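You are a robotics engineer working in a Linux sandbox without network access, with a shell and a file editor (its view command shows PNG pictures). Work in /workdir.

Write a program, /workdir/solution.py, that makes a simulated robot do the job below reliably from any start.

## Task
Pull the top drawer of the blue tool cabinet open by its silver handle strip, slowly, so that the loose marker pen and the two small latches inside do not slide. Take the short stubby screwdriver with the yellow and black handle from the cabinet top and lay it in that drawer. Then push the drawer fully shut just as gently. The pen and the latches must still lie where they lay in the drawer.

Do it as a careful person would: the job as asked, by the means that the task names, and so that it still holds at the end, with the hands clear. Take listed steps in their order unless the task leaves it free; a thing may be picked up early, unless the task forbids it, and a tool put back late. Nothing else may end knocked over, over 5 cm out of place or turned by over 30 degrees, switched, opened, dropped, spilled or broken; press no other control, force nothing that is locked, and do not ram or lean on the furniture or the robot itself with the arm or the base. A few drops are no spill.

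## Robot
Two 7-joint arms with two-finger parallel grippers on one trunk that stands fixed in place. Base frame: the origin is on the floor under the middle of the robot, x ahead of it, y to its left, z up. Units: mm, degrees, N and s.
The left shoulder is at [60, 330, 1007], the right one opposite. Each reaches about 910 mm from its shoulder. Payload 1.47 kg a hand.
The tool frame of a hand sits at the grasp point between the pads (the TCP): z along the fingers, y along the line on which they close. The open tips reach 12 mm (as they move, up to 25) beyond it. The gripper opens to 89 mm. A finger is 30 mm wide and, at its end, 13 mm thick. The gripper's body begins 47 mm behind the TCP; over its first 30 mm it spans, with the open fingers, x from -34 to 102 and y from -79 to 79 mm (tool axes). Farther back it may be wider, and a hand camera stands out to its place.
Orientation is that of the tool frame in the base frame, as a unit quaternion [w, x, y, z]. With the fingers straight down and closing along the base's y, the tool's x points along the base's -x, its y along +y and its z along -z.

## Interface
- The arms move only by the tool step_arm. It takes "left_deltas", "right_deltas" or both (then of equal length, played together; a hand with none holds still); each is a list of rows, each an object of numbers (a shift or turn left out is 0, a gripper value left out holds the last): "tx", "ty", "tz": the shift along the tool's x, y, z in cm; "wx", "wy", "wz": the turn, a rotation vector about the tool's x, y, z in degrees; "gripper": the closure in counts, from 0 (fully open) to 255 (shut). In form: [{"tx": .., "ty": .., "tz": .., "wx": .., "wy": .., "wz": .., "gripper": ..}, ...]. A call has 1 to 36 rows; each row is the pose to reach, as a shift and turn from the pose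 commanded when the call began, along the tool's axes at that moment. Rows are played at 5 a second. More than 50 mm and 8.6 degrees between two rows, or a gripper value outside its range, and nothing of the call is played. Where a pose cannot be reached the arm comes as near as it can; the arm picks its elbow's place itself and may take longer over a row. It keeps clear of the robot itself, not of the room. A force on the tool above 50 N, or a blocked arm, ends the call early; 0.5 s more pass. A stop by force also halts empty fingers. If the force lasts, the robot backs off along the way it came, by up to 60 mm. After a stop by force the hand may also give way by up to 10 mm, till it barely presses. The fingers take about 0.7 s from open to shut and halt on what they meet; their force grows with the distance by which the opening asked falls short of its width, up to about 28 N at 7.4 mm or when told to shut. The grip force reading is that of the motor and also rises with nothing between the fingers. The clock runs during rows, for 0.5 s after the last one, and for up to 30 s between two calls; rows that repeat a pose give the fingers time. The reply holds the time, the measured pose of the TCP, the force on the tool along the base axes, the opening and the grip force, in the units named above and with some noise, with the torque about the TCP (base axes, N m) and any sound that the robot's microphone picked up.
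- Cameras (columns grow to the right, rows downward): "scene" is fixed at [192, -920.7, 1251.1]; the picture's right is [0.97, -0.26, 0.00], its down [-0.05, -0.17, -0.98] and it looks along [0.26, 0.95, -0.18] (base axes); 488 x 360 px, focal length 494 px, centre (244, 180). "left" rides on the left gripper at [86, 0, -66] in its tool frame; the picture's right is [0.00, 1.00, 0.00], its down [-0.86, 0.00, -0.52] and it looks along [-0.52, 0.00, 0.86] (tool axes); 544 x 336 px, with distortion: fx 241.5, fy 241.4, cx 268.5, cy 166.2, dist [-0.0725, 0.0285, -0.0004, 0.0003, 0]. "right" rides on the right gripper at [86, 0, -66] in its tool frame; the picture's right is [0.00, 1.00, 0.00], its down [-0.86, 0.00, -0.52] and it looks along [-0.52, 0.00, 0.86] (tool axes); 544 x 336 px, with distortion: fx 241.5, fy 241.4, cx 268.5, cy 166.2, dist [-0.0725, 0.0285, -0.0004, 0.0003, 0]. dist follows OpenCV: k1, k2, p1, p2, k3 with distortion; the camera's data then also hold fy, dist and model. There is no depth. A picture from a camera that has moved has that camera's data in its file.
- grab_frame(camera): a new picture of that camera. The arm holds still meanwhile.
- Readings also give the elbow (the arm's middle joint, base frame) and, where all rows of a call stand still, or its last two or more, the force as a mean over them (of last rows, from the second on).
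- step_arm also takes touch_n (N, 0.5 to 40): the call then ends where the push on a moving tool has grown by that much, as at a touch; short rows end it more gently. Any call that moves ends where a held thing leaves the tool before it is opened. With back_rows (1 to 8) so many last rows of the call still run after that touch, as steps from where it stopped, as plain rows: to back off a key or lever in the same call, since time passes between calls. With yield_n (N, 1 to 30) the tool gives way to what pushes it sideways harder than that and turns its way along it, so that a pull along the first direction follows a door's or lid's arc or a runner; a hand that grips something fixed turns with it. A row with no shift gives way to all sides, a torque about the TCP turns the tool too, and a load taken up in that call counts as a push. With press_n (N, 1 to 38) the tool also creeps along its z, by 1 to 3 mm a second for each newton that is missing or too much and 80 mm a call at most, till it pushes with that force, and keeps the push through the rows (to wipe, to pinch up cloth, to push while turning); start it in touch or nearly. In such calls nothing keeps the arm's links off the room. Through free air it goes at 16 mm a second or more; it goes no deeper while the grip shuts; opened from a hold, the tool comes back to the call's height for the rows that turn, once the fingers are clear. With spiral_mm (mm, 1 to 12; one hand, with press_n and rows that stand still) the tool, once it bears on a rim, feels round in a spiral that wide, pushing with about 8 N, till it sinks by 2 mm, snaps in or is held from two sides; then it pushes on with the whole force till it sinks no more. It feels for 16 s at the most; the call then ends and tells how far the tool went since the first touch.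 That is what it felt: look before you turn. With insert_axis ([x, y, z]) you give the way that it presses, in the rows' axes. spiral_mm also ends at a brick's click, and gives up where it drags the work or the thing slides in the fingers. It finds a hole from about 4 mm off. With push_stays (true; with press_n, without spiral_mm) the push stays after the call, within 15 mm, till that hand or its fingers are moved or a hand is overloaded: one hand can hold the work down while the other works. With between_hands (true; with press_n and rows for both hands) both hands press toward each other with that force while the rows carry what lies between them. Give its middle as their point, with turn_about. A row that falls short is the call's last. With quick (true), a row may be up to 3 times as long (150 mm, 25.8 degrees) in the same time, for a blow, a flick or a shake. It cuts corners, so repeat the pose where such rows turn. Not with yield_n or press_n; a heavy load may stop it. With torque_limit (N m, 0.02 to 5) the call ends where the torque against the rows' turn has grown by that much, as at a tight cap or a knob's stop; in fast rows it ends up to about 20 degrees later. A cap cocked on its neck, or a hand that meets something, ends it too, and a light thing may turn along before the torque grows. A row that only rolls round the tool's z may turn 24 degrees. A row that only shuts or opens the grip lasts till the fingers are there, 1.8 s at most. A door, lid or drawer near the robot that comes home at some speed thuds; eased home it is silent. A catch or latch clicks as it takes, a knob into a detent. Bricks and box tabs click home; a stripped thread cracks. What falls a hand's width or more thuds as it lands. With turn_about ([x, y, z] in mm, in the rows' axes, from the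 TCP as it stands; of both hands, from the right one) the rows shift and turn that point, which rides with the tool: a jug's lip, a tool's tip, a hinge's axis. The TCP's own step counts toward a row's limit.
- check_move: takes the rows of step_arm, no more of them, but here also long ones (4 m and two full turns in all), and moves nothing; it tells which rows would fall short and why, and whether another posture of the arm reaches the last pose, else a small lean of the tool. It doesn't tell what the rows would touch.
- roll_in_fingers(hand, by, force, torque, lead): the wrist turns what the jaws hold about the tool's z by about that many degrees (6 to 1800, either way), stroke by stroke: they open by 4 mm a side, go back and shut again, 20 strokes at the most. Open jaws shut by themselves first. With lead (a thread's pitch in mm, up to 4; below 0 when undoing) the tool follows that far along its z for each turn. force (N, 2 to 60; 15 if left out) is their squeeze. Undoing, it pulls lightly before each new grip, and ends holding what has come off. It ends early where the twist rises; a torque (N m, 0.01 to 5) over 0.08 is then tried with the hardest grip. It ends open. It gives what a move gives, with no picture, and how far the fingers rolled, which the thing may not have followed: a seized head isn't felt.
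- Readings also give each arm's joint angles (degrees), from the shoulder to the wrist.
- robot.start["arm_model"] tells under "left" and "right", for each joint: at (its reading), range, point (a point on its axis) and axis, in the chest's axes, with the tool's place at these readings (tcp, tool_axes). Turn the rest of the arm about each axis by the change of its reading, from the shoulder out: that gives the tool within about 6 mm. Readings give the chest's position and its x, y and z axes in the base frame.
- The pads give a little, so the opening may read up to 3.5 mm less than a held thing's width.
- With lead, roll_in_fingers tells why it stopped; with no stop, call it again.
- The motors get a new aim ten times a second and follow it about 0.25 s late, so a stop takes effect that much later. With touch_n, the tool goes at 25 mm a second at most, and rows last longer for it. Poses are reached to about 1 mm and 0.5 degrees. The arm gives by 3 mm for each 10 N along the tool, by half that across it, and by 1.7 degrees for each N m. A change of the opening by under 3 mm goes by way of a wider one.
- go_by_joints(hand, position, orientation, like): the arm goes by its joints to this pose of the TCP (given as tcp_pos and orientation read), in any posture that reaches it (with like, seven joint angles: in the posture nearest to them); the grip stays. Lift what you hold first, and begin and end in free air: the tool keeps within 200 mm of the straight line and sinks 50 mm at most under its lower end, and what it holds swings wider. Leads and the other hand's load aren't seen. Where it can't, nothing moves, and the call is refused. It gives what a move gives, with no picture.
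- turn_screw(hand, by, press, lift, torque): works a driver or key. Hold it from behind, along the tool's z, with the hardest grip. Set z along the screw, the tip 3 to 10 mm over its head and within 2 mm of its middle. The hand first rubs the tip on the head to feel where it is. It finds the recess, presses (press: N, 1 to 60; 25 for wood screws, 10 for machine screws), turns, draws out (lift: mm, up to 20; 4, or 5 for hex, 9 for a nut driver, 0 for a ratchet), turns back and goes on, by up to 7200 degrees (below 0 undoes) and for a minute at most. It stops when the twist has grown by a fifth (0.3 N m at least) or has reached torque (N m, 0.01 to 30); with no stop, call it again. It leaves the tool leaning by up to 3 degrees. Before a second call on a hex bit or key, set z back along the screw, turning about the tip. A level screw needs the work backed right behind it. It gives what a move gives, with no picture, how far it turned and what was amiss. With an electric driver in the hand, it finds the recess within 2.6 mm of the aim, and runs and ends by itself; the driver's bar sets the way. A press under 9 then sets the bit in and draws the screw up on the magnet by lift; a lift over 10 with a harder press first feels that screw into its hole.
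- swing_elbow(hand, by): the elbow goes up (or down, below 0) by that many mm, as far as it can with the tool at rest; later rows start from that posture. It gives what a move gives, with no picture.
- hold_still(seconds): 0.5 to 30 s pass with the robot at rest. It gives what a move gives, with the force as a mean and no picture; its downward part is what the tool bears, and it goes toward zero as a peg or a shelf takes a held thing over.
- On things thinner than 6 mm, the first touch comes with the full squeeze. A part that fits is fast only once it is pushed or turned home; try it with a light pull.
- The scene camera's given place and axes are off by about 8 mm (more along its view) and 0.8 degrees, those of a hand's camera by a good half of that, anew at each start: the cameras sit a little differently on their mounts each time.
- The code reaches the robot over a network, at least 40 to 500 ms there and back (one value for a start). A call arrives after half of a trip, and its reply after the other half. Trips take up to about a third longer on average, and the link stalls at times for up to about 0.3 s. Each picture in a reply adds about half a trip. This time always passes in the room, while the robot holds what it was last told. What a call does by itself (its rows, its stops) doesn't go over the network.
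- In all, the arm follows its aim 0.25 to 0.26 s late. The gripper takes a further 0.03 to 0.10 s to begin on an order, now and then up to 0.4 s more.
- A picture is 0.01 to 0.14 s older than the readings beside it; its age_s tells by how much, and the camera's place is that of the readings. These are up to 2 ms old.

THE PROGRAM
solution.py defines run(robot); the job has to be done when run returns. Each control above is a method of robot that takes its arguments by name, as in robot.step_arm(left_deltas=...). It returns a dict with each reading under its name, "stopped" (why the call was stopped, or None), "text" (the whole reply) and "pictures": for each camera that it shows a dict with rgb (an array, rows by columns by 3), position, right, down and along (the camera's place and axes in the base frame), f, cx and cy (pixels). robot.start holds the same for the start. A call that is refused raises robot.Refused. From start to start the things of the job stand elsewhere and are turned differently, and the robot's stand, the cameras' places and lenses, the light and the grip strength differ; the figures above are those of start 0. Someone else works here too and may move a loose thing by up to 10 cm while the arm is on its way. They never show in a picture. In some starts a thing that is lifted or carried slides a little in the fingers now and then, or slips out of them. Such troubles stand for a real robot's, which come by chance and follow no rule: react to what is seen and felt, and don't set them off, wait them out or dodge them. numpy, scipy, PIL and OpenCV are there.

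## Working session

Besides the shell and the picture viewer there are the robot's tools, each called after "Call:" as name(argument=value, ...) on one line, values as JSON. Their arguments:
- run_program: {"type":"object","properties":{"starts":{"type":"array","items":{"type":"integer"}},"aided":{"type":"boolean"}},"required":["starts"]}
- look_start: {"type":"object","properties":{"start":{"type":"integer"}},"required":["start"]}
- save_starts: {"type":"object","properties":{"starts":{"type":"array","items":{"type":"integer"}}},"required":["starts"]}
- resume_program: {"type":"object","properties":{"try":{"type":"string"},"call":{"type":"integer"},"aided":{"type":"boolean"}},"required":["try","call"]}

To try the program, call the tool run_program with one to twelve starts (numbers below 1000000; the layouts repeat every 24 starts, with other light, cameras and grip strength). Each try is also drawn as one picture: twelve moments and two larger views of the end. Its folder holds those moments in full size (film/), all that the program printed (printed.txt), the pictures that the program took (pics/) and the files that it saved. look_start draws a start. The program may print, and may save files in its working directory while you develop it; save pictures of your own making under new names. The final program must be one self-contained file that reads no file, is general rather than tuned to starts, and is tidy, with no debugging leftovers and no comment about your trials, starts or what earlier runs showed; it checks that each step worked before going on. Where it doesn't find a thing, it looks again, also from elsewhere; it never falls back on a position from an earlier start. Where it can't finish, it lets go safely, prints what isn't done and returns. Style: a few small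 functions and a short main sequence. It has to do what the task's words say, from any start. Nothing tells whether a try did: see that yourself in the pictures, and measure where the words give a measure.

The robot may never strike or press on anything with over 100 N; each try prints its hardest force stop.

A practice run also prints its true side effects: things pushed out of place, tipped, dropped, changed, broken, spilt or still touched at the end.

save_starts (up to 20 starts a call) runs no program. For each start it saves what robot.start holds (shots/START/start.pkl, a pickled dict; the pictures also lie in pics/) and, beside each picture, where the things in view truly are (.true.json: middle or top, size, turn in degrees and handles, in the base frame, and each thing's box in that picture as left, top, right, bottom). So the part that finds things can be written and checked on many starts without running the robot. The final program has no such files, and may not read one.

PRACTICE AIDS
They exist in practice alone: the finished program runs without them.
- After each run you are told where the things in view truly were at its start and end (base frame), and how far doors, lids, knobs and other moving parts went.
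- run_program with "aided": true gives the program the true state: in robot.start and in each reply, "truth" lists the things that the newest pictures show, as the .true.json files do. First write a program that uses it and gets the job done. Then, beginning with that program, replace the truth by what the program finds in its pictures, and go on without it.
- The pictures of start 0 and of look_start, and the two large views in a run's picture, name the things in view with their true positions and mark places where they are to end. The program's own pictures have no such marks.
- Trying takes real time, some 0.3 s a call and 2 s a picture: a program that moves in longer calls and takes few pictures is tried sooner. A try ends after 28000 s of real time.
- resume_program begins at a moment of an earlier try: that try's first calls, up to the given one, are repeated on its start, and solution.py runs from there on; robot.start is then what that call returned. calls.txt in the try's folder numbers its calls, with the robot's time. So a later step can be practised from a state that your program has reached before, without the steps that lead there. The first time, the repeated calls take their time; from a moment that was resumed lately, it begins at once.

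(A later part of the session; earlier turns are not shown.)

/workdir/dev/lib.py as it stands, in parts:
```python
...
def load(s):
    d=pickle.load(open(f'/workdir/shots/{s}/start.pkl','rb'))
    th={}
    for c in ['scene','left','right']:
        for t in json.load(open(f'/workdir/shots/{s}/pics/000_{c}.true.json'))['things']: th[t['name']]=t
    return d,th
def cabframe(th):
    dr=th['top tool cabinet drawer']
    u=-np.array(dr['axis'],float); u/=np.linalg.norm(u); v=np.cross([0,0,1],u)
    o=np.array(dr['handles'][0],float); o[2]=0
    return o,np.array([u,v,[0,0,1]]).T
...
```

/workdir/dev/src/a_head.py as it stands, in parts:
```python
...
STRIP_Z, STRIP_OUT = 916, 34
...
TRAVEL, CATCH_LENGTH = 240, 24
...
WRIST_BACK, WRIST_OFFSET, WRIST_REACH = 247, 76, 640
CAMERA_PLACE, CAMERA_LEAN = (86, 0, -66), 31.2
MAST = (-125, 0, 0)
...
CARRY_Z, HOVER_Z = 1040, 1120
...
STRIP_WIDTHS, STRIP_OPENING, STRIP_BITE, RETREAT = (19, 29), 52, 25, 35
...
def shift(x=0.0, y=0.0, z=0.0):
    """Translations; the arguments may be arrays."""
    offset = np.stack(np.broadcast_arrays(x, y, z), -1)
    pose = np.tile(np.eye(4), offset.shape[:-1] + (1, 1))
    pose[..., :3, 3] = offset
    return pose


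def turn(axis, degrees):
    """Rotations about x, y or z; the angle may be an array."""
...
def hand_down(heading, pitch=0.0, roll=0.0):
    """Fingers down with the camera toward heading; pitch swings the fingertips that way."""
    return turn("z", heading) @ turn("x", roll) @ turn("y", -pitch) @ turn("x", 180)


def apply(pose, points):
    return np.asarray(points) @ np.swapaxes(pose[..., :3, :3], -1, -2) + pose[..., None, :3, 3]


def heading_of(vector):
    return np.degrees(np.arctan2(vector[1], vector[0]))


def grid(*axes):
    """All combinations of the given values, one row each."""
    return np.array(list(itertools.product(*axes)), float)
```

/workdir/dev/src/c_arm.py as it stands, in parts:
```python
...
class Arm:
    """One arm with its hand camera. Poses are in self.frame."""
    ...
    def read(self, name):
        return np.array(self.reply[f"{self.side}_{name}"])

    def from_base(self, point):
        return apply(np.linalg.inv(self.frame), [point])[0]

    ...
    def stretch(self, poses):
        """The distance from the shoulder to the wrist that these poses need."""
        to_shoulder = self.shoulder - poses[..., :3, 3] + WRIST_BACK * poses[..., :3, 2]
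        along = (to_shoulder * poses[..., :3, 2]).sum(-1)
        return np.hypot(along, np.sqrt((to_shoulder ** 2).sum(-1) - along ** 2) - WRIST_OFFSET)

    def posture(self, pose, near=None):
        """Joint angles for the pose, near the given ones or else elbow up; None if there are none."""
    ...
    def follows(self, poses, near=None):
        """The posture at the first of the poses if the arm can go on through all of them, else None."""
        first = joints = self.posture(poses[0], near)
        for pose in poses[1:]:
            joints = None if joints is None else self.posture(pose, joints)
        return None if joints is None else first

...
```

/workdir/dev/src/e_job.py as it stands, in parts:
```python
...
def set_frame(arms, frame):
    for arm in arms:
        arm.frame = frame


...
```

```bash
cd /workdir/dev; cat src/e_job.py; cat t2.py; cat lg.py; cat spy.py; cat lib.py
```

```text
# ---------------------------------------------------------------- the drawer

def set_frame(arms, frame):
    for arm in arms:
        arm.frame = frame


def alone(arms, arm):
    """That arm, with the other one out of its way."""
    for other in arms:
        if other is not arm:
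            other.park()
    return arm


def find_cabinet(robot, arms):
    """Make the cabinet's frame that of the arms, looking from other places if it is not in view."""
    frame = see_cabinet([in_frame(robot.start["pictures"][arm.side], np.eye(4)) for arm in arms])
    for heading in (0, 30, -30):
        if frame is None:
            for arm in arms:
                arm.swing(shift(330, 200 * arm.left, 1280) @ hand_down(heading, 50))
            frame = see_cabinet([arm.look() for arm in arms])
    if frame is None:
        raise Trouble("the cabinet was not found")
    set_frame(arms, frame)


def grip_strip(arm, pose, near, doubt):
    """Feel for the front of the strip, from doubt before the pose on, and pinch it; returns its x."""
    lead = np.abs(pose[0, :3]) @ (FINGER_HALF_WIDTH, 0, TIP_REACH)
    before = shift(-lead - doubt) @ pose
    arm.swing(shift(z=HOVER_Z - STRIP_Z) @ before, near)
    for _ in range(3):
        arm.travel(before, 100)
        arm.set_opening(0)
        if not arm.line(shift(doubt + 30) @ before, 9, touch_n=2):
            touched = shift(arm.pose[0, 3] - pose[0, 3]) @ pose
            arm.travel(shift(-5) @ touched, 30)
            arm.set_opening(STRIP_OPENING)
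            if arm.line(shift(STRIP_BITE) @ touched, 20, touch_n=8):
                arm.set_opening(STRIP_WIDTHS[1])
                arm.set_opening(0, rows=6)
                if arm.holds(*STRIP_WIDTHS):
                    return touched[0, 3] + lead
                arm.set_opening(STRIP_OPENING)
    raise Trouble("the drawer's strip could not be gripped")


def slide_drawer(arm, goal, speed):
    """Slide the held drawer till the hand is at that x, relieving the runners between strokes."""
    start = arm.pose[0, 3]
    for x in np.linspace(start, goal, int(abs(goal - start) / (6.5 * speed)) + 2)[1:]:
        arrived = arm.line(shift(x - arm.pose[0, 3], *GIVE * arm.force[1:]) @ arm.pose, speed)
        if not arrived or not arm.holds(*STRIP_WIDTHS):
            raise Trouble(f"the drawer did not slide: {arm.reply['stopped'] or 'the strip left the fingers'}")


def leave_strip(arm):
    arm.set_opening(STRIP_WIDTHS[1], rows=3)
    arm.set_opening(STRIP_OPENING)
    arm.travel(shift(-RETREAT) @ arm.pose, 40)
    arm.rise()
    arm.set_opening(FULL_OPENING)


def open_drawer(arms, arm, pose, near):
    """Pull the drawer out; the touch and the runners correct the frame. Returns how far it is open."""
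    front = grip_strip(arm, pose, near, 30)
    set_frame(arms, arm.frame @ shift(front + STRIP_OUT))
    start = arm.pose
    slide_drawer(arm, start[0, 3] - CATCH_LENGTH, CREEP)
    slide_drawer(arm, start[0, 3] - TRAVEL, GLIDE)
    way = (start - arm.pose)[:3, 3]
    leave_strip(arm)
    set_frame(arms, arm.frame @ shift(y=start[1, 3]) @ turn("z", heading_of(way)) @ shift(y=-start[1, 3]))
    return np.linalg.norm(way[:2])


def shut_drawer(arm, pose, near, opening):
    """Push the drawer in, hold it back against its catch, and ease it on till it bears on its stop."""
    front = grip_strip(arm, shift(-opening) @ pose, near, 10)
    home = arm.pose[0, 3] - front - STRIP_OUT
    slide_drawer(arm, home - CATCH_LENGTH, GLIDE)
    slide_drawer(arm, home - 8, CREEP)
    for _ in range(16):
        arm.line(shift(2) @ arm.pose, CREEP)
        if arm.force[0] < -8:
            break
    bears, left_open = arm.force[0] < -8, home - arm.pose[0, 3]
    arm.line(shift(-3) @ arm.pose, CREEP)
    leave_strip(arm)
    if left_open > 3 or not bears:
        raise Trouble("the drawer did not come to its stop")


# ---------------------------------------------------------------- the screwdriver

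def look_in_drawer(arm, opening, slant=10):
    """A picture of the open drawer, and the screwdriver's pose if it lies in there."""
    for y in (0, 60, -60):
        picture = arm.look_at(np.array([-opening / 2, y, FLOOR_Z]), 380, 0, slant)
        if picture is not None and see_panel(picture, opening):
            return picture, see_screwdriver(picture, floor_in_view(picture, opening), FLOOR_Z)
    raise Trouble("the drawer is not seen open")


def look_on_top(arms, arm, expected):
    """A close picture of the screwdriver on the cabinet top, and its pose; else None for both."""
    def nearest(point):
        return alone(arms, min(arms, key=lambda one: np.linalg.norm(one.shoulder - point)))

    for y in (None, 0, 180, -180):
        if y is not None:
            middle = np.array([170, y, MAT_Z])
            picture = (nearest(middle) if y else alone(arms, arm)).look_at(middle, 400, 0)
            expected = picture and see_screwdriver(picture, ON_MAT, MAT_Z)
        if expected is not None:
            picture = nearest(expected[:3, 3]).look_at(expected[:3, 3], 270)
            found = picture and see_screwdriver(picture, ON_MAT, MAT_Z)
            if found is not None:
                return picture, found
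    return None, None


def displacement(arm, screwdriver):
    """The small shift by which the screwdriver is now seen off that pose; None if it is gone."""
    seen = see_screwdriver(arm.look(), ON_MAT, MAT_Z)
    if seen is None or seen[:3, 0] @ screwdriver[:3, 0] < np.cos(np.radians(20)):
        return None
    offset = (seen - screwdriver)[:3, 3]
    return shift(*offset) if np.linalg.norm(offset) < 15 else None


def pick(arm, near, grip, width, screwdriver):
    """Grip the handle. False, with the hand drawn back, if it has been moved or was missed."""
    arm.swing(hover(grip), near)
    arm.travel(grip @ shift(z=-60))
    correction = displacement(arm, screwdriver)
    if correction is not None:
        grip = correction @ grip
        arm.set_opening(width)
        arm.travel(grip @ shift(z=-45), 60)
        arm.line(grip, 15, touch_n=4)
        if arm.pose[2, 3] < grip[2, 3] + 5 and displacement(arm, correction @ screwdriver) is not None:
            arm.set_opening(0, rows=8)
            if arm.holds(*HANDLE_WIDTHS):
                return True
            arm.set_opening(width)
        arm.travel(grip @ shift(z=-60), 60)
    arm.set_opening(FULL_OPENING)
    return False


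def set_down(arm, lowest):
    """Lower the hand till something bears its load, let go and rise."""
    arm.line(shift(z=lowest - arm.pose[2, 3]) @ arm.pose, 10, touch_n=2.5)
    arm.set_opening(arm.read("gripper_width") + 6, rows=4)
    arm.set_opening(RELEASE_OPENING, rows=2)
    arm.travel(shift(z=40) @ arm.pose, 40)
    arm.rise()
    arm.set_opening(FULL_OPENING)


def lay(arm, place):
    """Carry the screwdriver to its place and set it down, unless it slips out on the way."""
    for pose in (*carry_path(arm.pose, place), shift(z=35) @ place):
        arrived = arm.line(pose, 70)
        if not arm.holds(*HANDLE_WIDTHS):
            print("The screwdriver slipped out of the fingers.")
            arm.rise()
            arm.set_opening(FULL_OPENING)
            return
        if not arrived or np.linalg.norm((arm.pose - pose)[:3, 3]) > 10:
            raise Trouble(f"the carry did not get through: {arm.reply['stopped']}")
    set_down(arm, place[2, 3] - 8)


def stow_screwdriver(arms, arm, opening):
    """Move the screwdriver into the open drawer, going on till it is seen to lie there."""
    first, stowed = look_in_drawer(arm, opening)
    drawer, screwdriver = first, None
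    for _ in range(8):
        top, screwdriver = look_on_top(arms, arm, screwdriver)
        if screwdriver is None:
            drawer, stowed = look_in_drawer(alone(arms, arm), opening, 30)
        else:
            tools, contents = see_tools(top, screwdriver), np.any(see_contents(drawer, opening), 0)
            arm, near, grip, width, place = plan_transfer(arms, screwdriver, tools, contents, opening)
            if pick(alone(arms, arm), near, grip, width, screwdriver):
                lay(arm, place)
                drawer, stowed = look_in_drawer(arm, opening)
        if stowed is not None:
            return same_contents(first, drawer, opening)
        if screwdriver is None:
            raise Trouble("the screwdriver was not found")
    raise Trouble("the screwdriver could not be moved")


# ---------------------------------------------------------------- the job

def let_go(arm):
    """Free the hand without dropping or dragging anything, and draw it back."""
    if arm.pose[2, 3] < RIM_Z and abs(arm.pose[2, 2]) < 0.2:
        leave_strip(arm)
    elif arm.holds(*HANDLE_WIDTHS):
        set_down(arm, FLOOR_Z)
    arm.park()


def run(robot):
    arms = [Arm(robot, "left"), Arm(robot, "right")]
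    to_do = ["open the drawer", "lay the screwdriver in it", "shut the drawer"]
    try:
        find_cabinet(robot, arms)
        puller, pose, near = plan_pull(arms)
        opening = open_drawer(arms, alone(arms, puller), pose, near)
        to_do.pop(0)
        if not stow_screwdriver(arms, puller, opening):
            to_do.append("keep the pen and the latches where they lay")
        to_do.pop(0)
        shut_drawer(alone(arms, puller), pose, near, opening)
        to_do.pop(0)
    except (Trouble, robot.Refused) as trouble:
        print(f"Stopped: {trouble}.")
    for arm in arms:
        with contextlib.suppress(Trouble, robot.Refused):
            let_go(arm)
    print(f"Not done: {'; '.join(to_do)}." if to_do else "Done.")
import sys,time
exec(''.join(open(f'src/{n}.py').read() for n in('a_head','b_see','c_arm','d_plan','e_job')))
import lib
np.set_printoptions(precision=0,suppress=True,linewidth=190)
class R: pass
for s in map(int,sys.argv[1:]):
    d,th=lib.load(s); o,Rm=lib.cabframe(th); C=np.eye(4); C[:3,:3]=Rm; C[:3,3]=o+33*Rm[:,0]
    r=R(); r.start=d; arms=[Arm(r,'left'),Arm(r,'right')]; set_frame(arms,C)
    t=time.time(); arm,pose,near=plan_pull(arms)
    print(s,'pull',arm.side,pose[:3,3],'slant',round(heading_of(pose[:3,2])),'x',pose[:3,0].round(1)*10,arm.posture(pose,near),arm.posture(shift(-300)@pose,near),round(time.time()-t,1))
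    sd=th['stubby screwdriver']; S=np.linalg.inv(C)@shift(*sd['centre'][:2],960)@turn('z',sd['yaw'])@shift(-22)
    t=time.time(); arm,j,g,w,pl=plan_transfer(arms,S,~ON_MAT,ON_MAT&False,250)
    L=np.linalg.inv(S)@g
    print('    grip',arm.side,j,'w',w,'off',L[:3,3],'tilt',round(np.degrees(np.arccos(-L[2,2]))),'skew',round((heading_of(L[:3,1])-90+90)%180-90),'roll',round(np.degrees(np.arcsin(L[2,1]))),'stretch',round(arm.stretch(g)),'place',pl[:3,3],round(heading_of(pl[:3,0])),round(time.time()-t,1))
import sys,re
# compact view of a log: lg.py run from to
run=sys.argv[1]; a,b=(int(sys.argv[2]),int(sys.argv[3])) if len(sys.argv)>2 else (0,999)
n=0; last=None
for l in open(f'/workdir/runs/{run}/log.txt'):
    l=l.rstrip(); m=re.match(r'(\d+) ',l)
    if m: n=int(m[1])
    if not a<=n<=b or 'arr(470' in l or 'see_panel True' in l or 'grab_frame' in l: continue
    if l.strip().startswith('truth'):
        t=[x for x in eval(l.strip()[6:]) if x[0]=='screwdriver']
        if t!=last: print('   truth',t)
        last=t; continue
    if 'best_fit' in l: print('   q',re.search(r'>, ([\d.]+)',l)[1][:4],end=''); continue
    if 'set_opening' in l and '-v' not in sys.argv and 'STOP' not in l and 'heard' not in l:
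        print('  ',n,'w',re.search(r' w ([\d.-]+)',l)[1],end=';'); continue
    l=re.sub(r'stow_screwdriver/|open_drawer/|shut_drawer/|\bg/| [\d.]+s$|z\[  0.   0. 100.\]|stopped in row |\((left|right) hand\): ','',l).replace('the force on the tool changed by as much as was asked','touch')
    print(re.sub(r' +',' ',l)[:250])


# ======================= development only
import inspect, time as _time, pickle as _pickle
np.set_printoptions(precision=1, suppress=True, linewidth=200)
_log = open('log.txt', 'w')
def note(*a):
    print(*a, file=_log, flush=True)
class Spy:
    def __init__(s, robot):
        s.robot, s.start, s.Refused, s.n = robot, robot.start, robot.Refused, 0
        s.truth(robot.start)
    def truth(s, r):
        t = [(t['name'][-11:], t.get('centre', t.get('top')), t.get('now', t.get('yaw'))) for t in r.get('truth', [])
             if t['name'] in ('latch', 'marker pen', 'top tool cabinet drawer', 'stubby screwdriver')]
        if t: note('      truth', t)
    def __getattr__(s, name):
        f = getattr(s.robot, name)
        def call(**k):
            who = '/'.join(fr.function for fr in inspect.stack(0)[1:5][::-1] if fr.function not in ('play',))
            try:
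                r = f(**k)
            except s.Refused as e:
                note('REFUSED', who, name, e); raise
            s.n += 1
            side = k.get('hand') or k.get('camera') or ('left' if 'left_deltas' in k else 'right')
            if name in ('grab_frame', 'check_move'):
                note(s.n, who, name, list(r.keys()) if s.n < 30 else ''); s.truth(r); return r
            extra = [l for l in r['text'].split('\n') if not l.startswith(('left_', 'right_', 'time', 'chest', 'truth', 'left joints allow', 'right joints allow', 'stopped in'))]
            note(s.n, f"t{r['time']}", who, side[0], r[side + '_tcp_pos'], 'F', r[side + '_ft_force'], 'w', r[side + '_gripper_width'],
                 'q', np.round(r[side + '_joint angles']).astype(int).tolist(), 'STOP ' + r['stopped'][:90] if r['stopped'] else '', ' '.join(extra)[:300])
            return r
        return call
def _show(v):
    if isinstance(v, np.ndarray) and v.shape == (4, 4): return f'<{v[:3,3]} x{v[:3,0].round(2)*100} z{v[:3,2].round(2)*100}>'
    if isinstance(v, np.ndarray) and v.size > 30: return f'arr{v.shape}'
    if isinstance(v, (tuple, list)): return '(' + ', '.join(map(_show, v)) + ')'
    if isinstance(v, Arm): return v.side
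    if isinstance(v, dict): return 'dict'
    return str(v)
_calls = []
def _trace(name, keep=False):
    f = globals()[name]
    def g(*a, **k):
        t = _time.process_time(); r = f(*a, **k)
        note('   >', name, _show(r), f'{_time.process_time()-t:.1f}s')
        if keep:
            _calls.append((name, [x for x in a if not isinstance(x, Arm) and not (isinstance(x, list) and x and isinstance(x[0], Arm))], None if name.startswith('plan') else r))
            import gzip
            with gzip.open(f'call_{len(_calls):02d}_{name}.pkl.gz', 'wb', 1) as fh: _pickle.dump(_calls[-1], fh)
        return r
    globals()[name] = g
for _n in TRACED: _trace(_n, _n.startswith('see_') and _n not in ('see_cabinet', 'see_panel'))
_set_frame = set_frame
def set_frame(arms, frame):
    note('   > frame', frame[:2, 3], round(heading_of(frame[:3, 0]), 2)); _set_frame(arms, frame)
_run = run
def run(robot):
    _run(Spy(robot))
import pickle, json, numpy as np, cv2
from scipy.spatial.transform import Rotation as Rot
def load(s):
    d=pickle.load(open(f'/workdir/shots/{s}/start.pkl','rb'))
    th={}
    for c in ['scene','left','right']:
        for t in json.load(open(f'/workdir/shots/{s}/pics/000_{c}.true.json'))['things']: th[t['name']]=t
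    return d,th
def cabframe(th):
    dr=th['top tool cabinet drawer']
    u=-np.array(dr['axis'],float); u/=np.linalg.norm(u); v=np.cross([0,0,1],u)
    o=np.array(dr['handles'][0],float); o[2]=0
    return o,np.array([u,v,[0,0,1]]).T
def project(p,P):
    P=np.asarray(P,float); d=P-np.asarray(p['position'])
    z=d@np.asarray(p['along']); z=np.where(z>1,z,np.nan)
    x=d@np.asarray(p['right'])/z; y=d@np.asarray(p['down'])/z
    if 'dist' in p:
        k1,k2,p1,p2,k3=p['dist']; r=x*x+y*y; g=1+r*(k1+r*(k2+r*k3))
        x,y=x*g+2*p1*x*y+p2*(r+2*x*x), y*g+p1*(r+2*y*y)+2*p2*x*y
    return np.stack([p['f']*x+p['cx'],p.get('fy',p['f'])*y+p['cy']],-1)
def ray(p,uv):
    K=np.array([[p['f'],0,p['cx']],[0,p.get('fy',p['f']),p['cy']],[0,0,1]])
    n=cv2.undistortPoints(np.asarray(uv,float).reshape(-1,1,2),K,np.asarray(p.get('dist',np.zeros(5)),float)).reshape(-1,2)
    return n[:,:1]*np.asarray(p['right'])+n[:,1:]*np.asarray(p['down'])+np.asarray(p['along'])
def sample(p,P):
    uv=np.nan_to_num(project(p,P),nan=-99).astype(np.float32)
    return cv2.remap(p['rgb'],uv[...,0],uv[...,1],cv2.INTER_CUBIC)
def loadpic(path):
    p=json.load(open(path.replace('.png','.json'))); p['rgb']=cv2.imread(path)[...,::-1].copy(); return p
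def save(name,im): cv2.imwrite('/workdir/pics/'+name,np.ascontiguousarray(im[...,::-1]) if im.ndim==3 else im)
```

```bash
cd /workdir/dev; cat > t4.py <<'EOF'
import sys,time
exec(''.join(open(f'src/{n}.py').read() for n in('a_head','b_see','c_arm','d_plan','e_job')))
import lib
np.set_printoptions(precision=0,suppress=True,linewidth=190)
class R: pass
for s in map(int,sys.argv[1:]):
    d,th=lib.load(s); o,Rm=lib.cabframe(th); C=np.eye(4); C[:3,:3]=Rm; C[:3,3]=o+33*Rm[:,0]
    print(s,C[:3,3],heading_of(C[:3,0]))
    r=R(); r.start=d; arms=[Arm(r,'left'),Arm(r,'right')]; set_frame(arms,C)
    near, farthest, options = np.array([50, 10, 0, 130, -130, 70, 70]), TRAVEL + RETREAT, []
    for arm, other in (arms, arms[::-1]):
        for y, slant in grid(range(-220, 221, 10), (0, 15, 25, 35)):
            pose = shift(-STRIP_OUT, y, STRIP_Z) @ hand_down(-slant * arm.left, 90) @ turn("z", 90 * arm.left)
            mast, path = arm.from_base(MAST), shift(np.linspace(-farthest, 0, 7)) @ pose
            gaps = [np.linalg.norm((apply(path, [part]) - point)[..., :2], axis=-1).min() - least
                    for part, point, least in (((0, 0, -WRIST_BACK), mast, 135),
                                               ((-WRIST_OFFSET, 0, -WRIST_BACK), mast, 155),
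                                               ((0, 0, -WRIST_BACK), arm.shoulder, 270),
                                               ((0, 0, -WRIST_BACK), other.shoulder, 240),
                                               (CAMERA_PLACE, other.shoulder, 185))]
            room = min(*gaps, WRIST_REACH - 50 - arm.stretch(pose), 30)
            options.append((0.3 * slant + 0.02 * abs(y) - room, arm, pose,y,slant,np.array(gaps+[WRIST_REACH - 50 - arm.stretch(pose)])))
    for c, arm, pose,y,slant,g in sorted(options, key=lambda option: option[0])[:70]:
        path = [shift(-x, 0, z - STRIP_Z) @ pose for x, z in (
            (60, HOVER_Z), (60, STRIP_Z), (0, STRIP_Z), (farthest, STRIP_Z), (farthest, HOVER_Z))]
        print(round(c),arm.side,y,slant,g,arm.follows(path, near), [arm.posture(p,near) is not None for p in path])
EOF
python3 t4.py 0; cd /workdir; python3 dev/lg.py 012_start0 0 40; cat runs/012_start0/printed.txt
```

```text
0 [612. 117.   0.] 45.0
-26 right -190.0 0.0 [495. 551.  34. 492. 460. 118.] None [False, False, False, False, False]
-26 right -200.0 0.0 [505. 561.  43. 502. 470. 114.] None [False, False, False, False, False]
-26 right -210.0 0.0 [515. 571.  52. 512. 480. 110.] None [False, False, False, False, False]
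-26 right -220.0 0.0 [525. 581.  61. 522. 490. 105.] None [False, False, False, False, False]
-23 right -120.0 15.0 [490. 545.  33. 486. 410. 129.] None [False, False, False, False, False]
-23 right -130.0 15.0 [500. 555.  42. 496. 420. 125.] None [False, False, False, False, False]
-23 right -140.0 15.0 [510. 565.  50. 506. 430. 120.] None [False, False, False, False, False]
-22 right -150.0 15.0 [520. 575.  59. 516. 440. 116.] None [False, False, False, False, False]
-22 right -160.0 15.0 [530. 585.  68. 526. 450. 111.] None [False, False, False, False, False]
-22 right -170.0 15.0 [540. 595.  77. 536. 460. 107.] None [False, False, False, False, False]
-22 right -180.0 0.0 [485. 541.  26. 482. 450. 122.] None [False, False, False, False, False]
-22 right -180.0 15.0 [550. 605.  86. 546. 470. 102.] None [False, False, False, False, False]
-22 right -190.0 15.0 [560. 615.  95. 556. 480.  96.] None [False, False, False, False, False]
-22 right -200.0 15.0 [570. 625. 104. 566. 490.  91.] None [False, False, False, False, False]
-21 right -210.0 15.0 [580. 634. 113. 576. 500.  86.] None [False, False, False, False, False]
-21 right -220.0 15.0 [590. 644. 122. 586. 510.  80.] None [False, False, False, False, False]
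-21 right -70.0 25.0 [482. 535.  33. 476. 376. 129.] None [False, False, False, False, False]
-21 right -80.0 25.0 [492. 544.  42. 486. 386. 125.] None [False, False, False, False, False]
-21 right -90.0 25.0 [502. 554.  50. 496. 396. 120.] None [False, False, False, False, False]
-20 right -100.0 25.0 [512. 564.  58. 506. 406. 116.] None [False, False, False, False, False]
-20 right -110.0 25.0 [522. 574.  67. 516. 416. 112.] None [False, False, False, False, False]
-20 right -120.0 25.0 [532. 584.  76. 526. 426. 107.] None [False, False, False, False, False]
-20 right -130.0 25.0 [542. 594.  84. 536. 436. 102.] None [False, False, False, False, False]
-20 right -140.0 25.0 [552. 604.  93. 546. 446.  97.] None [False, False, False, False, False]
-20 right -150.0 25.0 [561. 614. 102. 556. 456.  92.] None [False, False, False, False, False]
-19 right -160.0 25.0 [571. 624. 111. 566. 466.  86.] None [False, False, False, False, False]
-19 right -170.0 25.0 [581. 634. 120. 576. 476.  81.] None [False, False, False, False, False]
-19 right -20.0 35.0 [472. 521.  36. 463. 344. 122.] None [False, False, False, False, False]
-19 right -180.0 25.0 [591. 643. 129. 586. 486.  75.] None [False, False, False, False, False]
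-19 right -30.0 35.0 [482. 531.  44. 473. 354. 118.] None [False, False, False, False, False]
-19 right -190.0 25.0 [601. 653. 138. 596. 496.  70.] None [False, False, False, False, False]
-19 right -40.0 35.0 [492. 541.  52. 483. 364. 114.] None [False, False, False, False, False]
-18 right -200.0 25.0 [611. 663. 147. 606. 506.  64.] None [False, False, False, False, False]
-18 right -50.0 35.0 [502. 551.  60. 493. 374. 110.] None [False, False, False, False, False]
-18 right -210.0 25.0 [621. 673. 156. 616. 516.  58.] None [False, False, False, False, False]
-18 right -60.0 35.0 [512. 560.  68. 503. 384. 105.] None [False, False, False, False, False]
-18 right -110.0 15.0 [480. 535.  25. 476. 400. 133.] None [False, False, False, False, False]
-18 right -220.0 25.0 [631. 683. 165. 626. 526.  52.] None [False, False, False, False, False]
-18 right -70.0 35.0 [522. 570.  76. 513. 394. 101.] None [False, False, False, False, False]
-18 right -10.0 35.0 [462. 511.  29. 453. 334. 125.] None [False, False, False, False, False]
-18 right -80.0 35.0 [532. 580.  85. 523. 404.  96.] None [False, False, False, False, False]
-18 right -90.0 35.0 [542. 590.  93. 533. 414.  91.] None [False, False, False, False, False]
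-18 right -100.0 35.0 [551. 600. 101. 543. 424.  86.] None [False, False, False, False, False]
-17 right -110.0 35.0 [561. 610. 110. 553. 434.  81.] None [False, False, False, False, False]
-17 right -120.0 35.0 [571. 619. 119. 563. 443.  76.] None [False, False, False, False, False]
-17 right -130.0 35.0 [581. 629. 127. 573. 453.  71.] None [False, False, False, False, False]
-17 right -140.0 35.0 [591. 639. 136. 583. 463.  65.] None [False, False, False, False, False]
-17 right -60.0 25.0 [472. 525.  25. 466. 366. 132.] None [False, False, False, False, False]
-16 right -150.0 35.0 [601. 649. 145. 593. 473.  59.] None [False, False, False, False, False]
-16 right -160.0 35.0 [611. 659. 154. 603. 483.  54.] None [False, False, False, False, False]
-16 right -170.0 35.0 [621. 669. 163. 613. 493.  48.] None [False, False, False, False, False]
-16 right -180.0 35.0 [631. 679. 172. 623. 503.  42.] None [False, False, False, False, False]
-16 right -190.0 35.0 [641. 688. 181. 633. 513.  35.] None [False, False, False, False, False]
-15 right -200.0 35.0 [651. 698. 190. 643. 523.  29.] None [False, False, False, False, False]
-14 right -170.0 0.0 [475. 531.  17. 472. 440. 126.] None [False, False, False, False, False]
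-11 right 0.0 35.0 [452. 502.  21. 443. 324. 129.] None [False, False, False, False, False]
-10 right -100.0 15.0 [470. 525.  16. 466. 390. 137.] None [False, False, False, False, False]
-9 right -50.0 25.0 [462. 515.  17. 456. 356. 136.] None [False, False, False, False, False]
-8 right -210.0 35.0 [661. 708. 199. 653. 533.  23.] None [False, False, False, False, False]
-7 left 110.0 35.0 [ 74.  30.  19.  24. 109. 346.] [  50.  -27.   -0.  151. -108.   66.   38.] [True, True, True, True, True]
-5 right -160.0 0.0 [465. 521.   9. 462. 430. 130.] None [False, False, False, False, False]
-5 left 100.0 35.0 [ 83.  37.  29.  17. 110. 337.] [  50.  -25.   -0.  149. -108.   66.   38.] [True, True, True, True, True]
-3 right 10.0 35.0 [443. 492.  14. 433. 314. 132.] None [False, False, False, False, False]
-2 right -90.0 15.0 [460. 515.   8. 456. 380. 140.] None [False, False, False, False, False]
-1 right -220.0 35.0 [670. 718. 208. 663. 543.  16.] None [False, False, False, False, False]
-1 right -40.0 25.0 [452. 505.   9. 446. 346. 140.] None [False, False, False, False, False]
1 left 90.0 35.0 [ 92.  44.  39.  11. 110. 327.] [  50.  -23.   -0.  147. -108.   66.   39.] [True, True, True, True, True]
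3 right -150.0 0.0 [455. 511.   0. 452. 420. 133.] None [False, False, False, False, False]
4 left 120.0 35.0 [ 65.  23.   9.  31. 110. 355.] [  51.  -29.   -0.  153. -107.   66.   37.] [True, True, True, True, True]
4 left -110.0 0.0 [416. 320. 382.  -2. 243.   7.] None [True, True, True, False, False]
   truth [('screwdriver', [681.0, 159.0, 976.0], -58.0)]
   q 0.44 > see_cabinet <[612.2 112.5 0. ] x[70. 71. 0.] >
 > frame [612.2 112.5] 45.5
 > plan_pull (left, <[-34. 0. 916.] x[ -0. -100. 0.] z[100. -0. -0.]>, [ 50 10 0 130 -130 70 70])
1 t6.0 run/alone/park/swing r [280.1, -420.4, 1267.0] F [-0.1, 0.1, -0.1] w 88.8 q [-21, -31, -1, 93, 0, 118, -2]
2 t10.1 grip_strip/swing l [549.9, 48.6, 1120.6] F [0.5, 0.0, -0.8] w 88.9 q [57, 21, 0, 98, -84, 100, 30]
3 t13.6 grip_strip/travel/line l [549.1, 49.8, 915.1] F [0.3, -0.3, 0.5] w 88.9 q [54, 41, 3, 100, -82, 98, 52]
   4 w 0.0;5 t20.2 grip_strip/line l [573.0, 72.7, 915.9] F [0.2, -0.4, -0.4] w 0.0 q [52, 40, 1, 101, -84, 95, 52] STOP 20 touch; the
6 t21.9 grip_strip/travel/line l [569.9, 69.0, 915.9] F [0.6, 0.0, 0.7] w 0.0 q [52, 41, 1, 100, -84, 96, 52]
   7 w 52.4;8 t26.3 grip_strip/line l [590.9, 89.7, 915.8] F [0.5, -0.6, -0.1] w 52.4 q [50, 40, 0, 102, -86, 93, 52]
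   9 w 29.5;   10 w 23.5; > grip_strip -30.8542496710869
 > frame [614.4 114.7] 45.5
11 t35.2 slide_drawer/line l [589.2, 88.3, 915.9] F [17.6, 2.4, -0.3] w 23.5 q [50, 40, 0, 102, -86, 94, 52]
12 t42.7 slide_drawer/line l [570.2, 68.8, 916.0] F [4.2, 3.4, 0.6] w 23.5 q [53, 41, 1, 100, -84, 96, 52]
13 t49.8 slide_drawer/line l [520.5, 19.2, 916.1] F [3.3, 2.5, -1.2] w 23.5 q [58, 44, 4, 96, -79, 103, 51]
14 t56.9 slide_drawer/line l [470.7, -30.6, 915.9] F [3.1, 3.9, -3.6] w 23.5 q [64, 48, 6, 89, -76, 110, 50]
15 t63.9 slide_drawer/line l [421.7, -79.6, 916.0] F [0.8, 5.5, -1.2] w 23.5 q [70, 53, 7, 79, -73, 116, 47]
   16 w 29.0;   17 w 51.9;18 t69.7 leave_strip/travel/line l [403.7, -99.5, 918.0] F [0.1, 0.6, 0.0] w 51.9 q [72, 55, 8, 74, -73, 118, 46] left hand out of reach, approached as far as the arm can: row 4 (row 4: the arm would meet the other arm; short by 9.0 mm and 0.0 degree
19 t70.6 rise/travel/line l [403.4, -100.9, 917.9] F [-1.0, -0.2, -0.3] w 51.9 q [72, 56, 8, 74, -73, 118, 46] left hand out of reach, approached as far as the arm can: row 1 (row 1: the arm would meet the other arm; short by 10.0 mm and 0.0 degrees)
   20 w 29.4;   21 w 52.4;22 t74.8 leave_strip/travel/line l [403.4, -100.8, 917.9] F [-0.5, 0.3, -0.6] w 52.4 q [72, 56, 8, 74, -73, 118, 46] left hand out of reach, approached as far as the arm can: row 1 (row 1: the arm would meet the other arm; short by 4.0 mm and 0.0 deg
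Stopped: the left hand did not get through: None.
Not done: open the drawer; lay the screwdriver in it; shut the drawer.
```

```bash
cd /workdir/dev; cat > t5.py <<'EOF'
import sys,time
exec(''.join(open(f'src/{n}.py').read() for n in('a_head','b_see','c_arm','d_plan','e_job')))
import lib
np.set_printoptions(precision=0,suppress=True,linewidth=190)
class R: pass
d,th=lib.load(0); o,Rm=lib.cabframe(th); C=np.eye(4); C[:3,:3]=Rm; C[:3,3]=o+33*Rm[:,0]
r=R(); r.start=d; arms=[Arm(r,'left'),Arm(r,'right')]; set_frame(arms,C)
arm=arms[1]; print(arm.model['range'].T)
rng=np.random.default_rng(0)
for y,slant in ((-190,0),(-120,15)):
  pose = shift(-STRIP_OUT, y, STRIP_Z) @ hand_down(-slant * arm.left, 90) @ turn("z", 90 * arm.left)
  path = [shift(-x, 0, z - STRIP_Z) @ pose for x, z in ((60, HOVER_Z), (60, STRIP_Z), (0, STRIP_Z), (275, STRIP_Z), (275, HOVER_Z))]
  for k in range(25):
    lo,hi=arm.model['range'].T
    near=rng.uniform(lo+20,hi-20)
    j=arm.follows(path,near)
    if j is not None: print(y,slant,j,arm.posture(path[3],j))
EOF
python3 t5.py
```

```text
[[-175. -116. -175.   -3. -175.  -95. -175.]
 [ 175.  118.  175.  181.  175.  178.  175.]]
-190 0 [-44.  18.  65. 111. 129.  32. 119.] [-69.  18.  56. 150. 116.  68. 101.]
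-190 0 [ 133.  -20. -111.  111.  129.   30.  116.] [ 107.  -20. -120.  150.  115.   66.  100.]
-120 15 [ -48.   74.   86.  103. -118.   -9.  -48.] [ -87.   95.   68.  131. -155.  -18.  -45.]
-120 15 [ 129.  -20. -106.  115.  112.   38.  130.] [ 103.  -22. -115.  151.  100.   66.  104.]
```

```bash
cd /workdir; python3 dev/lg.py 012_start8 24 76 | cut -c1-230; cat runs/012_start8/printed.txt
```

```text
   truth [('screwdriver', [764.0, 2.0, 976.0], -73.0)]
   q 0.87 > see_screwdriver <[246.6 75.8 960. ] x[ 26. -97. 0.] >
25 t89.5 look_on_top/look_at/swing l [726.4, 38.5, 1129.6] F [-0.7, -0.8, -0.2] w 88.5 q [23, 29, 0, 63, 0, 57, 0]
   q 0.86 > see_screwdriver <[244.9 71.8 960. ] x[ 31. -95. 0.] >
 > plan_transfer (left, [ 6.1 32.5 -0.1 59.1 37.8 73.8 -72.4], <[242.3 79.8 994.1] x[ 23. -73. 64.] z[ 20. -61. -77.]>, 58, <[-97.3 -25. 886.1] x[ 42. -64. 64.] z[ 35. -54. -77.]>)
27 t96.0 pick/swing l [725.6, 126.8, 1120.2] F [-0.6, 0.5, 0.1] w 88.5 q [4, 32, 3, 60, 36, 73, -72]
28 t98.1 pick/travel/line l [746.8, 63.9, 1039.2] F [-0.2, 0.1, -0.2] w 88.5 q [11, 39, 2, 61, 38, 63, -73]
   q 0.81 > see_screwdriver <[239.6 70. 960. ] x[ 30. -95. 0.] >
 > displacement <[-5.3 -1.8 0. ] x[100. 0. 0.] >
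   30 w 58.4;31 t102.8 pick/travel/line l [741.9, 51.6, 1029.1] F [-0.3, -0.1, -0.7] w 58.4 q [12, 39, 2, 64, 37, 60, -73]
32 t107.4 pick/line l [752.9, 24.1, 993.1] F [-0.3, 0.4, 0.1] w 58.4 q [14, 44, 3, 60, 37, 57, -72]
   q 0.86 > see_screwdriver <[239.9 71.6 960. ] x[ 28. -96. 0.] >
 > displacement <[0.3 1.6 0. ] x[100. 0. 0.] >
   34 w 34.7; > pick True
35 t115.0 lay/line l [754.1, 25.5, 1039.8] F [-0.2, 0.6, -1.2] w 0.0 q [14, 45, 3, 53, 35, 63, -68] STOP 6 the held thing left the tool; the commanded pose is now the
36 t117.1 rise/travel/line l [735.1, 88.0, 1119.4] F [0.6, -0.5, 0.3] w 0.0 q [8, 37, 3, 52, 34, 73, -67]
   37 w 88.8;38 t123.4 look_in_drawer/look_at/swing l [307.3, -52.7, 1125.4] F [0.6, 0.5, 0.4] w 88.8 q [66, -17, 8, 119, -40, 70, 85]
   truth [('screwdriver', [772.0, 8.0, 976.0], -66.0)]
 > see_screwdriver None
40 t126.9 look_on_top/look_at/swing l [724.8, 34.5, 1129.0] F [0.3, 0.4, 0.2] w 88.8 q [23, 30, 1, 62, -1, 57, 0]
   q 0.86 > see_screwdriver <[250.9 76.9 960. ] x[ 41. -91. 0.] >
 > plan_transfer (left, [ 7.3 26.2 -0.7 69.2 37.4 66.6 -69.2], <[245.5 89.1 994.1] x[ 31. -70. 64.] z[ 26. -59. -77.]>, 50, <[-106.2 194.7 886.1] x[ 8. 76. 64.] z[ 7. 64. -77.]>)
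42 t132.3 pick/swing l [718.6, 132.6, 1120.5] F [0.1, -0.8, -0.3] w 88.8 q [6, 26, 2, 69, 36, 66, -69]
43 t134.4 pick/travel/line l [743.9, 69.9, 1040.1] F [0.5, 0.3, -0.3] w 88.8 q [11, 35, 4, 69, 36, 56, -69]
   q 0.80 > see_screwdriver <[246.4 74.9 960. ] x[ 41. -91. 0.] >
 > displacement <[-4.5 -2. 0. ] x[100. 0. 0.] >
   45 w 49.8;46 t139.3 pick/travel/line l [745.6, 60.6, 1027.6] F [-0.3, 0.1, 0.6] w 49.8 q [11, 36, 4, 70, 36, 54, -69]
47 t143.7 pick/line l [756.1, 33.9, 994.2] F [0.1, 0.7, -0.2] w 49.8 q [13, 41, 4, 67, 36, 51, -68]
   q 0.82 > see_screwdriver <[245.5 76.1 960. ] x[ 41. -91. 0.] >
 > displacement <[-0.9 1.2 0. ] x[100. 0. 0.] >
   49 w 35.6; > pick True
50 t150.8 lay/line l [757.9, 32.0, 1039.8] F [0.1, 0.4, 0.0] w 0.1 q [14, 41, 4, 60, 33, 56, -63] STOP 6 the held thing left the tool; the commanded pose is now the
51 t152.9 rise/travel/line l [733.0, 92.4, 1117.3] F [-0.6, -0.3, -1.0] w 0.1 q [8, 31, 4, 62, 33, 65, -64]
   52 w 88.7;53 t159.1 look_in_drawer/look_at/swing l [307.7, -52.8, 1125.4] F [-0.6, 0.5, 0.1] w 88.7 q [66, -17, 7, 119, -40, 70, 85]
   truth [('screwdriver', [777.0, 6.0, 976.0], -60.0)]
 > see_screwdriver None
55 t162.7 look_on_top/look_at/swing l [730.8, 39.4, 1129.4] F [0.5, -0.1, 0.7] w 88.7 q [22, 30, 2, 61, -1, 57, 0]
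   q 0.86 > see_screwdriver <[252.8 73.5 960. ] x[ 51. -86. 0.] >
 > plan_transfer (left, [ 10.4 21.4 -0.9 77.1 35.6 58.6 -62.7], <[248.5 80.7 994.1] x[ 39. -66. 64.] z[ 33. -55. -77.]>, 50, <[-104.7 199.6 886.1] x[-1. 77. 64.] z[ -1. 64. -77.]>)
57 t169.1 pick/swing l [710.3, 118.2, 1120.3] F [-0.2, -0.4, 0.1] w 88.7 q [8, 21, 2, 77, 34, 58, -62]
58 t171.2 pick/travel/line l [745.2, 61.2, 1038.6] F [-0.3, -0.1, -0.2] w 88.7 q [12, 32, 4, 74, 34, 48, -62]
   q 0.80 > see_screwdriver <[249.3 71.5 960. ] x[ 51. -86. 0.] >
 > displacement <[-3.4 -2. 0. ] x[100. 0. 0.] >
   60 w 49.7;61 t176.7 pick/travel/line l [744.6, 50.0, 1028.6] F [-0.4, 0.3, -0.1] w 49.7 q [13, 33, 5, 74, 34, 47, -62]
62 t181.2 pick/line l [761.3, 25.4, 995.4] F [0.0, -0.8, -0.8] w 49.7 q [15, 40, 5, 69, 33, 45, -60]
   q 0.88 > see_screwdriver <[248.4 72.8 960. ] x[ 49. -87. 0.] >
 > displacement <[-0.9 1.2 0. ] x[100. 0. 0.] >
   64 w 35.3; > pick True
65 t187.9 lay/line l [760.4, 26.0, 1038.8] F [-0.1, -0.2, -1.0] w 35.3 q [16, 39, 2, 64, 33, 51, -57]
66 t195.4 lay/line l [587.8, 146.5, 1040.2] F [0.0, 0.1, 0.3] w 34.7 q [67, 47, -61, 65, 0, 98, 103]
67 t198.9 lay/line l [414.7, 146.8, 1039.3] F [0.4, 0.2, 0.3] w 0.0 q [116, 20, -82, 104, -14, 95, 123] STOP 13 the held thing left the tool; the commanded pose is now the heard: thud
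68 t200.8 rise/travel/line l [413.9, 144.8, 1121.0] F [-0.1, -1.1, 0.0] w 0.0 q [114, 20, -83, 91, -15, 107, 117]
   69 w 88.7;70 t205.8 look_in_drawer/look_at/swing l [308.2, -52.8, 1125.7] F [0.6, 0.8, -0.2] w 88.7 q [68, -17, 6, 119, -40, 70, 85]
   truth [('screwdriver', [421.0, 173.0, 862.0], 77.0)]
   q 0.76 > see_screwdriver <[-97. 202.6 852. ] x[26. 97. 0.] >
 > same_contents True
72 t209.5 grip_strip/swing l [202.8, -82.9, 1120.3] F [0.0, -0.2, 0.8] w 88.7 q [76, -33, 17, 153, -103, 56, 39]
73 t213.0 grip_strip/travel/line l [203.9, -83.0, 916.3] F [0.9, 0.6, -0.7] w 88.7 q [73, 6, 27, 157, -115, 85, 73]
   74 w 0.2;75 t218.0 grip_strip/line l [214.5, -81.9, 916.1] F [-0.7, 0.5, 0.5] w 0.2 q [72, 6, 26, 157, -117, 85, 74] STOP 10 touch; the
76 t220.0 grip_strip/travel/line l [209.5, -83.8, 916.1] F [0.0, -0.8, 0.1] w 0.2 q [73, 6, 26, 157, -116, 85, 73]
The screwdriver slipped out of the fingers.
The screwdriver slipped out of the fingers.
The screwdriver slipped out of the fingers.
Done.
```

```bash
cd /workdir; python3 dev/lg.py 012_start2 24 60 | cut -c1-230; cat runs/012_start2/printed.txt
```

```text
   truth [('screwdriver', [693.0, -300.0, 976.0], 79.0)]
   q 0.85 > see_screwdriver <[ 128.6 -285.4 960. ] x[18. 98. 0.] >
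25 t81.0 nearest/alone/park/swing l [280.0, 420.3, 1266.4] F [-0.2, -0.4, -0.5] w 88.7 q [-22, -31, 0, 93, 0, 118, -2]
26 t83.4 look_on_top/look_at/swing r [654.5, -335.0, 1129.1] F [-0.6, -0.9, -1.3] w 88.6 q [-6, 0, 5, 103, 0, 46, 0]
   q 0.93 > see_screwdriver <[ 123.9 -270.2 960. ] x[20. 98. 0.] >
 > plan_transfer (right, [-12. 36.1 0.2 43.6 20.2 99.7 -86.5], <[ 123. -274.5 993.8] x[19. 92. 34.] z[ 7. 33. -94.]>, 68, <[-96.9 92.7 885.8] x[63. 70. 34.] z[ 23. 26. -94.]>)
28 t90.0 pick/swing r [678.9, -369.6, 1119.8] F [0.0, -0.4, 1.4] w 88.6 q [-14, 36, 4, 44, 18, 100, -85]
29 t91.7 pick/travel/line r [683.7, -345.3, 1050.1] F [0.4, 0.0, 0.4] w 88.6 q [-10, 29, 2, 66, 19, 84, -89]
   q 0.91 > see_screwdriver <[ 122.6 -272.5 960. ] x[20. 98. 0.] >
 > displacement <[-1.3 -2.3 0. ] x[100. 0. 0.] >
   31 w 68.2;32 t95.8 pick/travel/line r [684.1, -342.4, 1035.8] F [0.4, 0.7, 0.4] w 68.2 q [-10, 29, 2, 68, 19, 82, -89]
33 t99.9 pick/line r [686.2, -326.9, 993.8] F [0.2, 0.5, 0.0] w 68.2 q [-8, 29, 2, 76, 20, 74, -90]
   q 0.73 > see_screwdriver <[ 118.2 -275. 960. ] x[31. 95. 0.] >
 > displacement <[-4.4 -2.5 0. ] x[100. 0. 0.] >
   35 w 35.6; > pick True
36 t106.3 lay/line r [687.0, -326.9, 1040.0] F [0.2, 0.1, -2.0] w 35.6 q [-9, 29, 2, 68, 19, 81, -87]
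37 t112.7 lay/line r [634.0, 41.9, 1040.8] F [-0.4, -0.1, -0.5] w 0.0 q [27, 27, 6, 75, 4, 59, -18] STOP 29 the held thing left the tool; the commanded pose is now th
38 t114.5 rise/travel/line r [614.3, 20.4, 1120.8] F [-0.2, -0.7, 0.0] w 0.0 q [26, 22, 6, 69, 4, 70, -18]
   39 w 88.9;40 t119.1 look_in_drawer/look_at/swing r [357.4, -50.1, 1125.9] F [-0.1, 0.6, 0.3] w 88.9 q [52, -33, 6, 133, -36, 60, 70]
   truth [('screwdriver', [660.0, 55.0, 976.0], 52.0)]
 > see_screwdriver None
42 t121.9 look_on_top/look_at/swing r [649.7, -321.4, 1128.6] F [0.0, 0.0, 1.0] w 88.9 q [12, -1, -11, 104, 0, 46, 0]
 > see_screwdriver None
44 t124.1 look_on_top/look_at/swing r [643.8, -49.9, 1253.7] F [0.0, -0.6, 0.4] w 88.9 q [30, 12, 2, 72, -24, 62, 37]
   q 0.89 > see_screwdriver <[ 77.6 91.4 960. ] x[60. 80. 0.] >
46 t127.1 nearest/alone/park/swing r [280.0, -419.7, 1266.9] F [-0.3, -0.5, 1.0] w 88.9 q [-22, -31, 0, 93, 0, 118, -2]
47 t129.6 look_on_top/look_at/swing l [607.6, 58.5, 1129.2] F [0.0, 0.8, -0.8] w 88.7 q [14, 3, 12, 99, 0, 46, 0]
   q 0.93 > see_screwdriver <[ 85.3 86.9 960. ] x[60. 80. 0.] >
 > plan_transfer (right, [ 27.5 21.4 -0.4 70.2 9.3 70.6 -27.9], <[ 82.7 83.4 993.8] x[56. 75. 34.] z[ 20. 27. -94.]>, 68, <[-96.5 76.4 885.8] x[56. 75. 34.] z[ 20. 27. -94.]>)
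49 t135.2 alone/park/swing l [280.0, 420.1, 1266.8] F [-0.2, 0.0, 0.5] w 88.7 q [-21, -31, 0, 93, 0, 117, -2]
50 t137.1 pick/swing r [621.3, -3.5, 1118.7] F [0.6, 0.1, 0.5] w 88.9 q [27, 22, 1, 70, 8, 71, -27]
51 t138.8 pick/travel/line r [634.5, 16.9, 1051.2] F [0.2, 0.8, 0.3] w 88.9 q [27, 25, 2, 77, 9, 60, -28]
   q 0.93 > see_screwdriver <[ 79.6 87.8 960. ] x[58. 81. 0.] >
 > displacement <[-5.7 0.9 0. ] x[100. 0. 0.] >
   53 w 68.2;54 t143.0 pick/travel/line r [634.3, 22.3, 1036.2] F [0.4, 0.1, -0.7] w 68.2 q [28, 26, 2, 78, 8, 59, -27]
55 t147.1 pick/line r [643.7, 33.6, 994.0] F [-0.1, 0.4, 0.9] w 68.2 q [28, 29, 2, 79, 8, 54, -27]
   q 0.78 > see_screwdriver <[ 80.1 83.6 960. ] x[53. 85. 0.] >
 > displacement <[ 0.5 -4.2 0. ] x[100. 0. 0.] >
   57 w 35.8; > pick True
58 t153.7 lay/line r [643.1, 32.9, 1040.2] F [-1.3, 0.6, -0.2] w 35.8 q [28, 29, 2, 73, 8, 61, -26]
59 t155.5 lay/line r [636.4, 26.5, 1039.7] F [-0.4, -0.2, -1.4] w 35.8 q [28, 26, 2, 77, 8, 59, -27]
60 t158.9 lay/line r [468.4, 25.9, 1040.2] F [0.2, 0.0, -0.7] w 35.8 q [33, -2, 6, 114, 7, 49, -18]
The screwdriver slipped out of the fingers.
Done.
```

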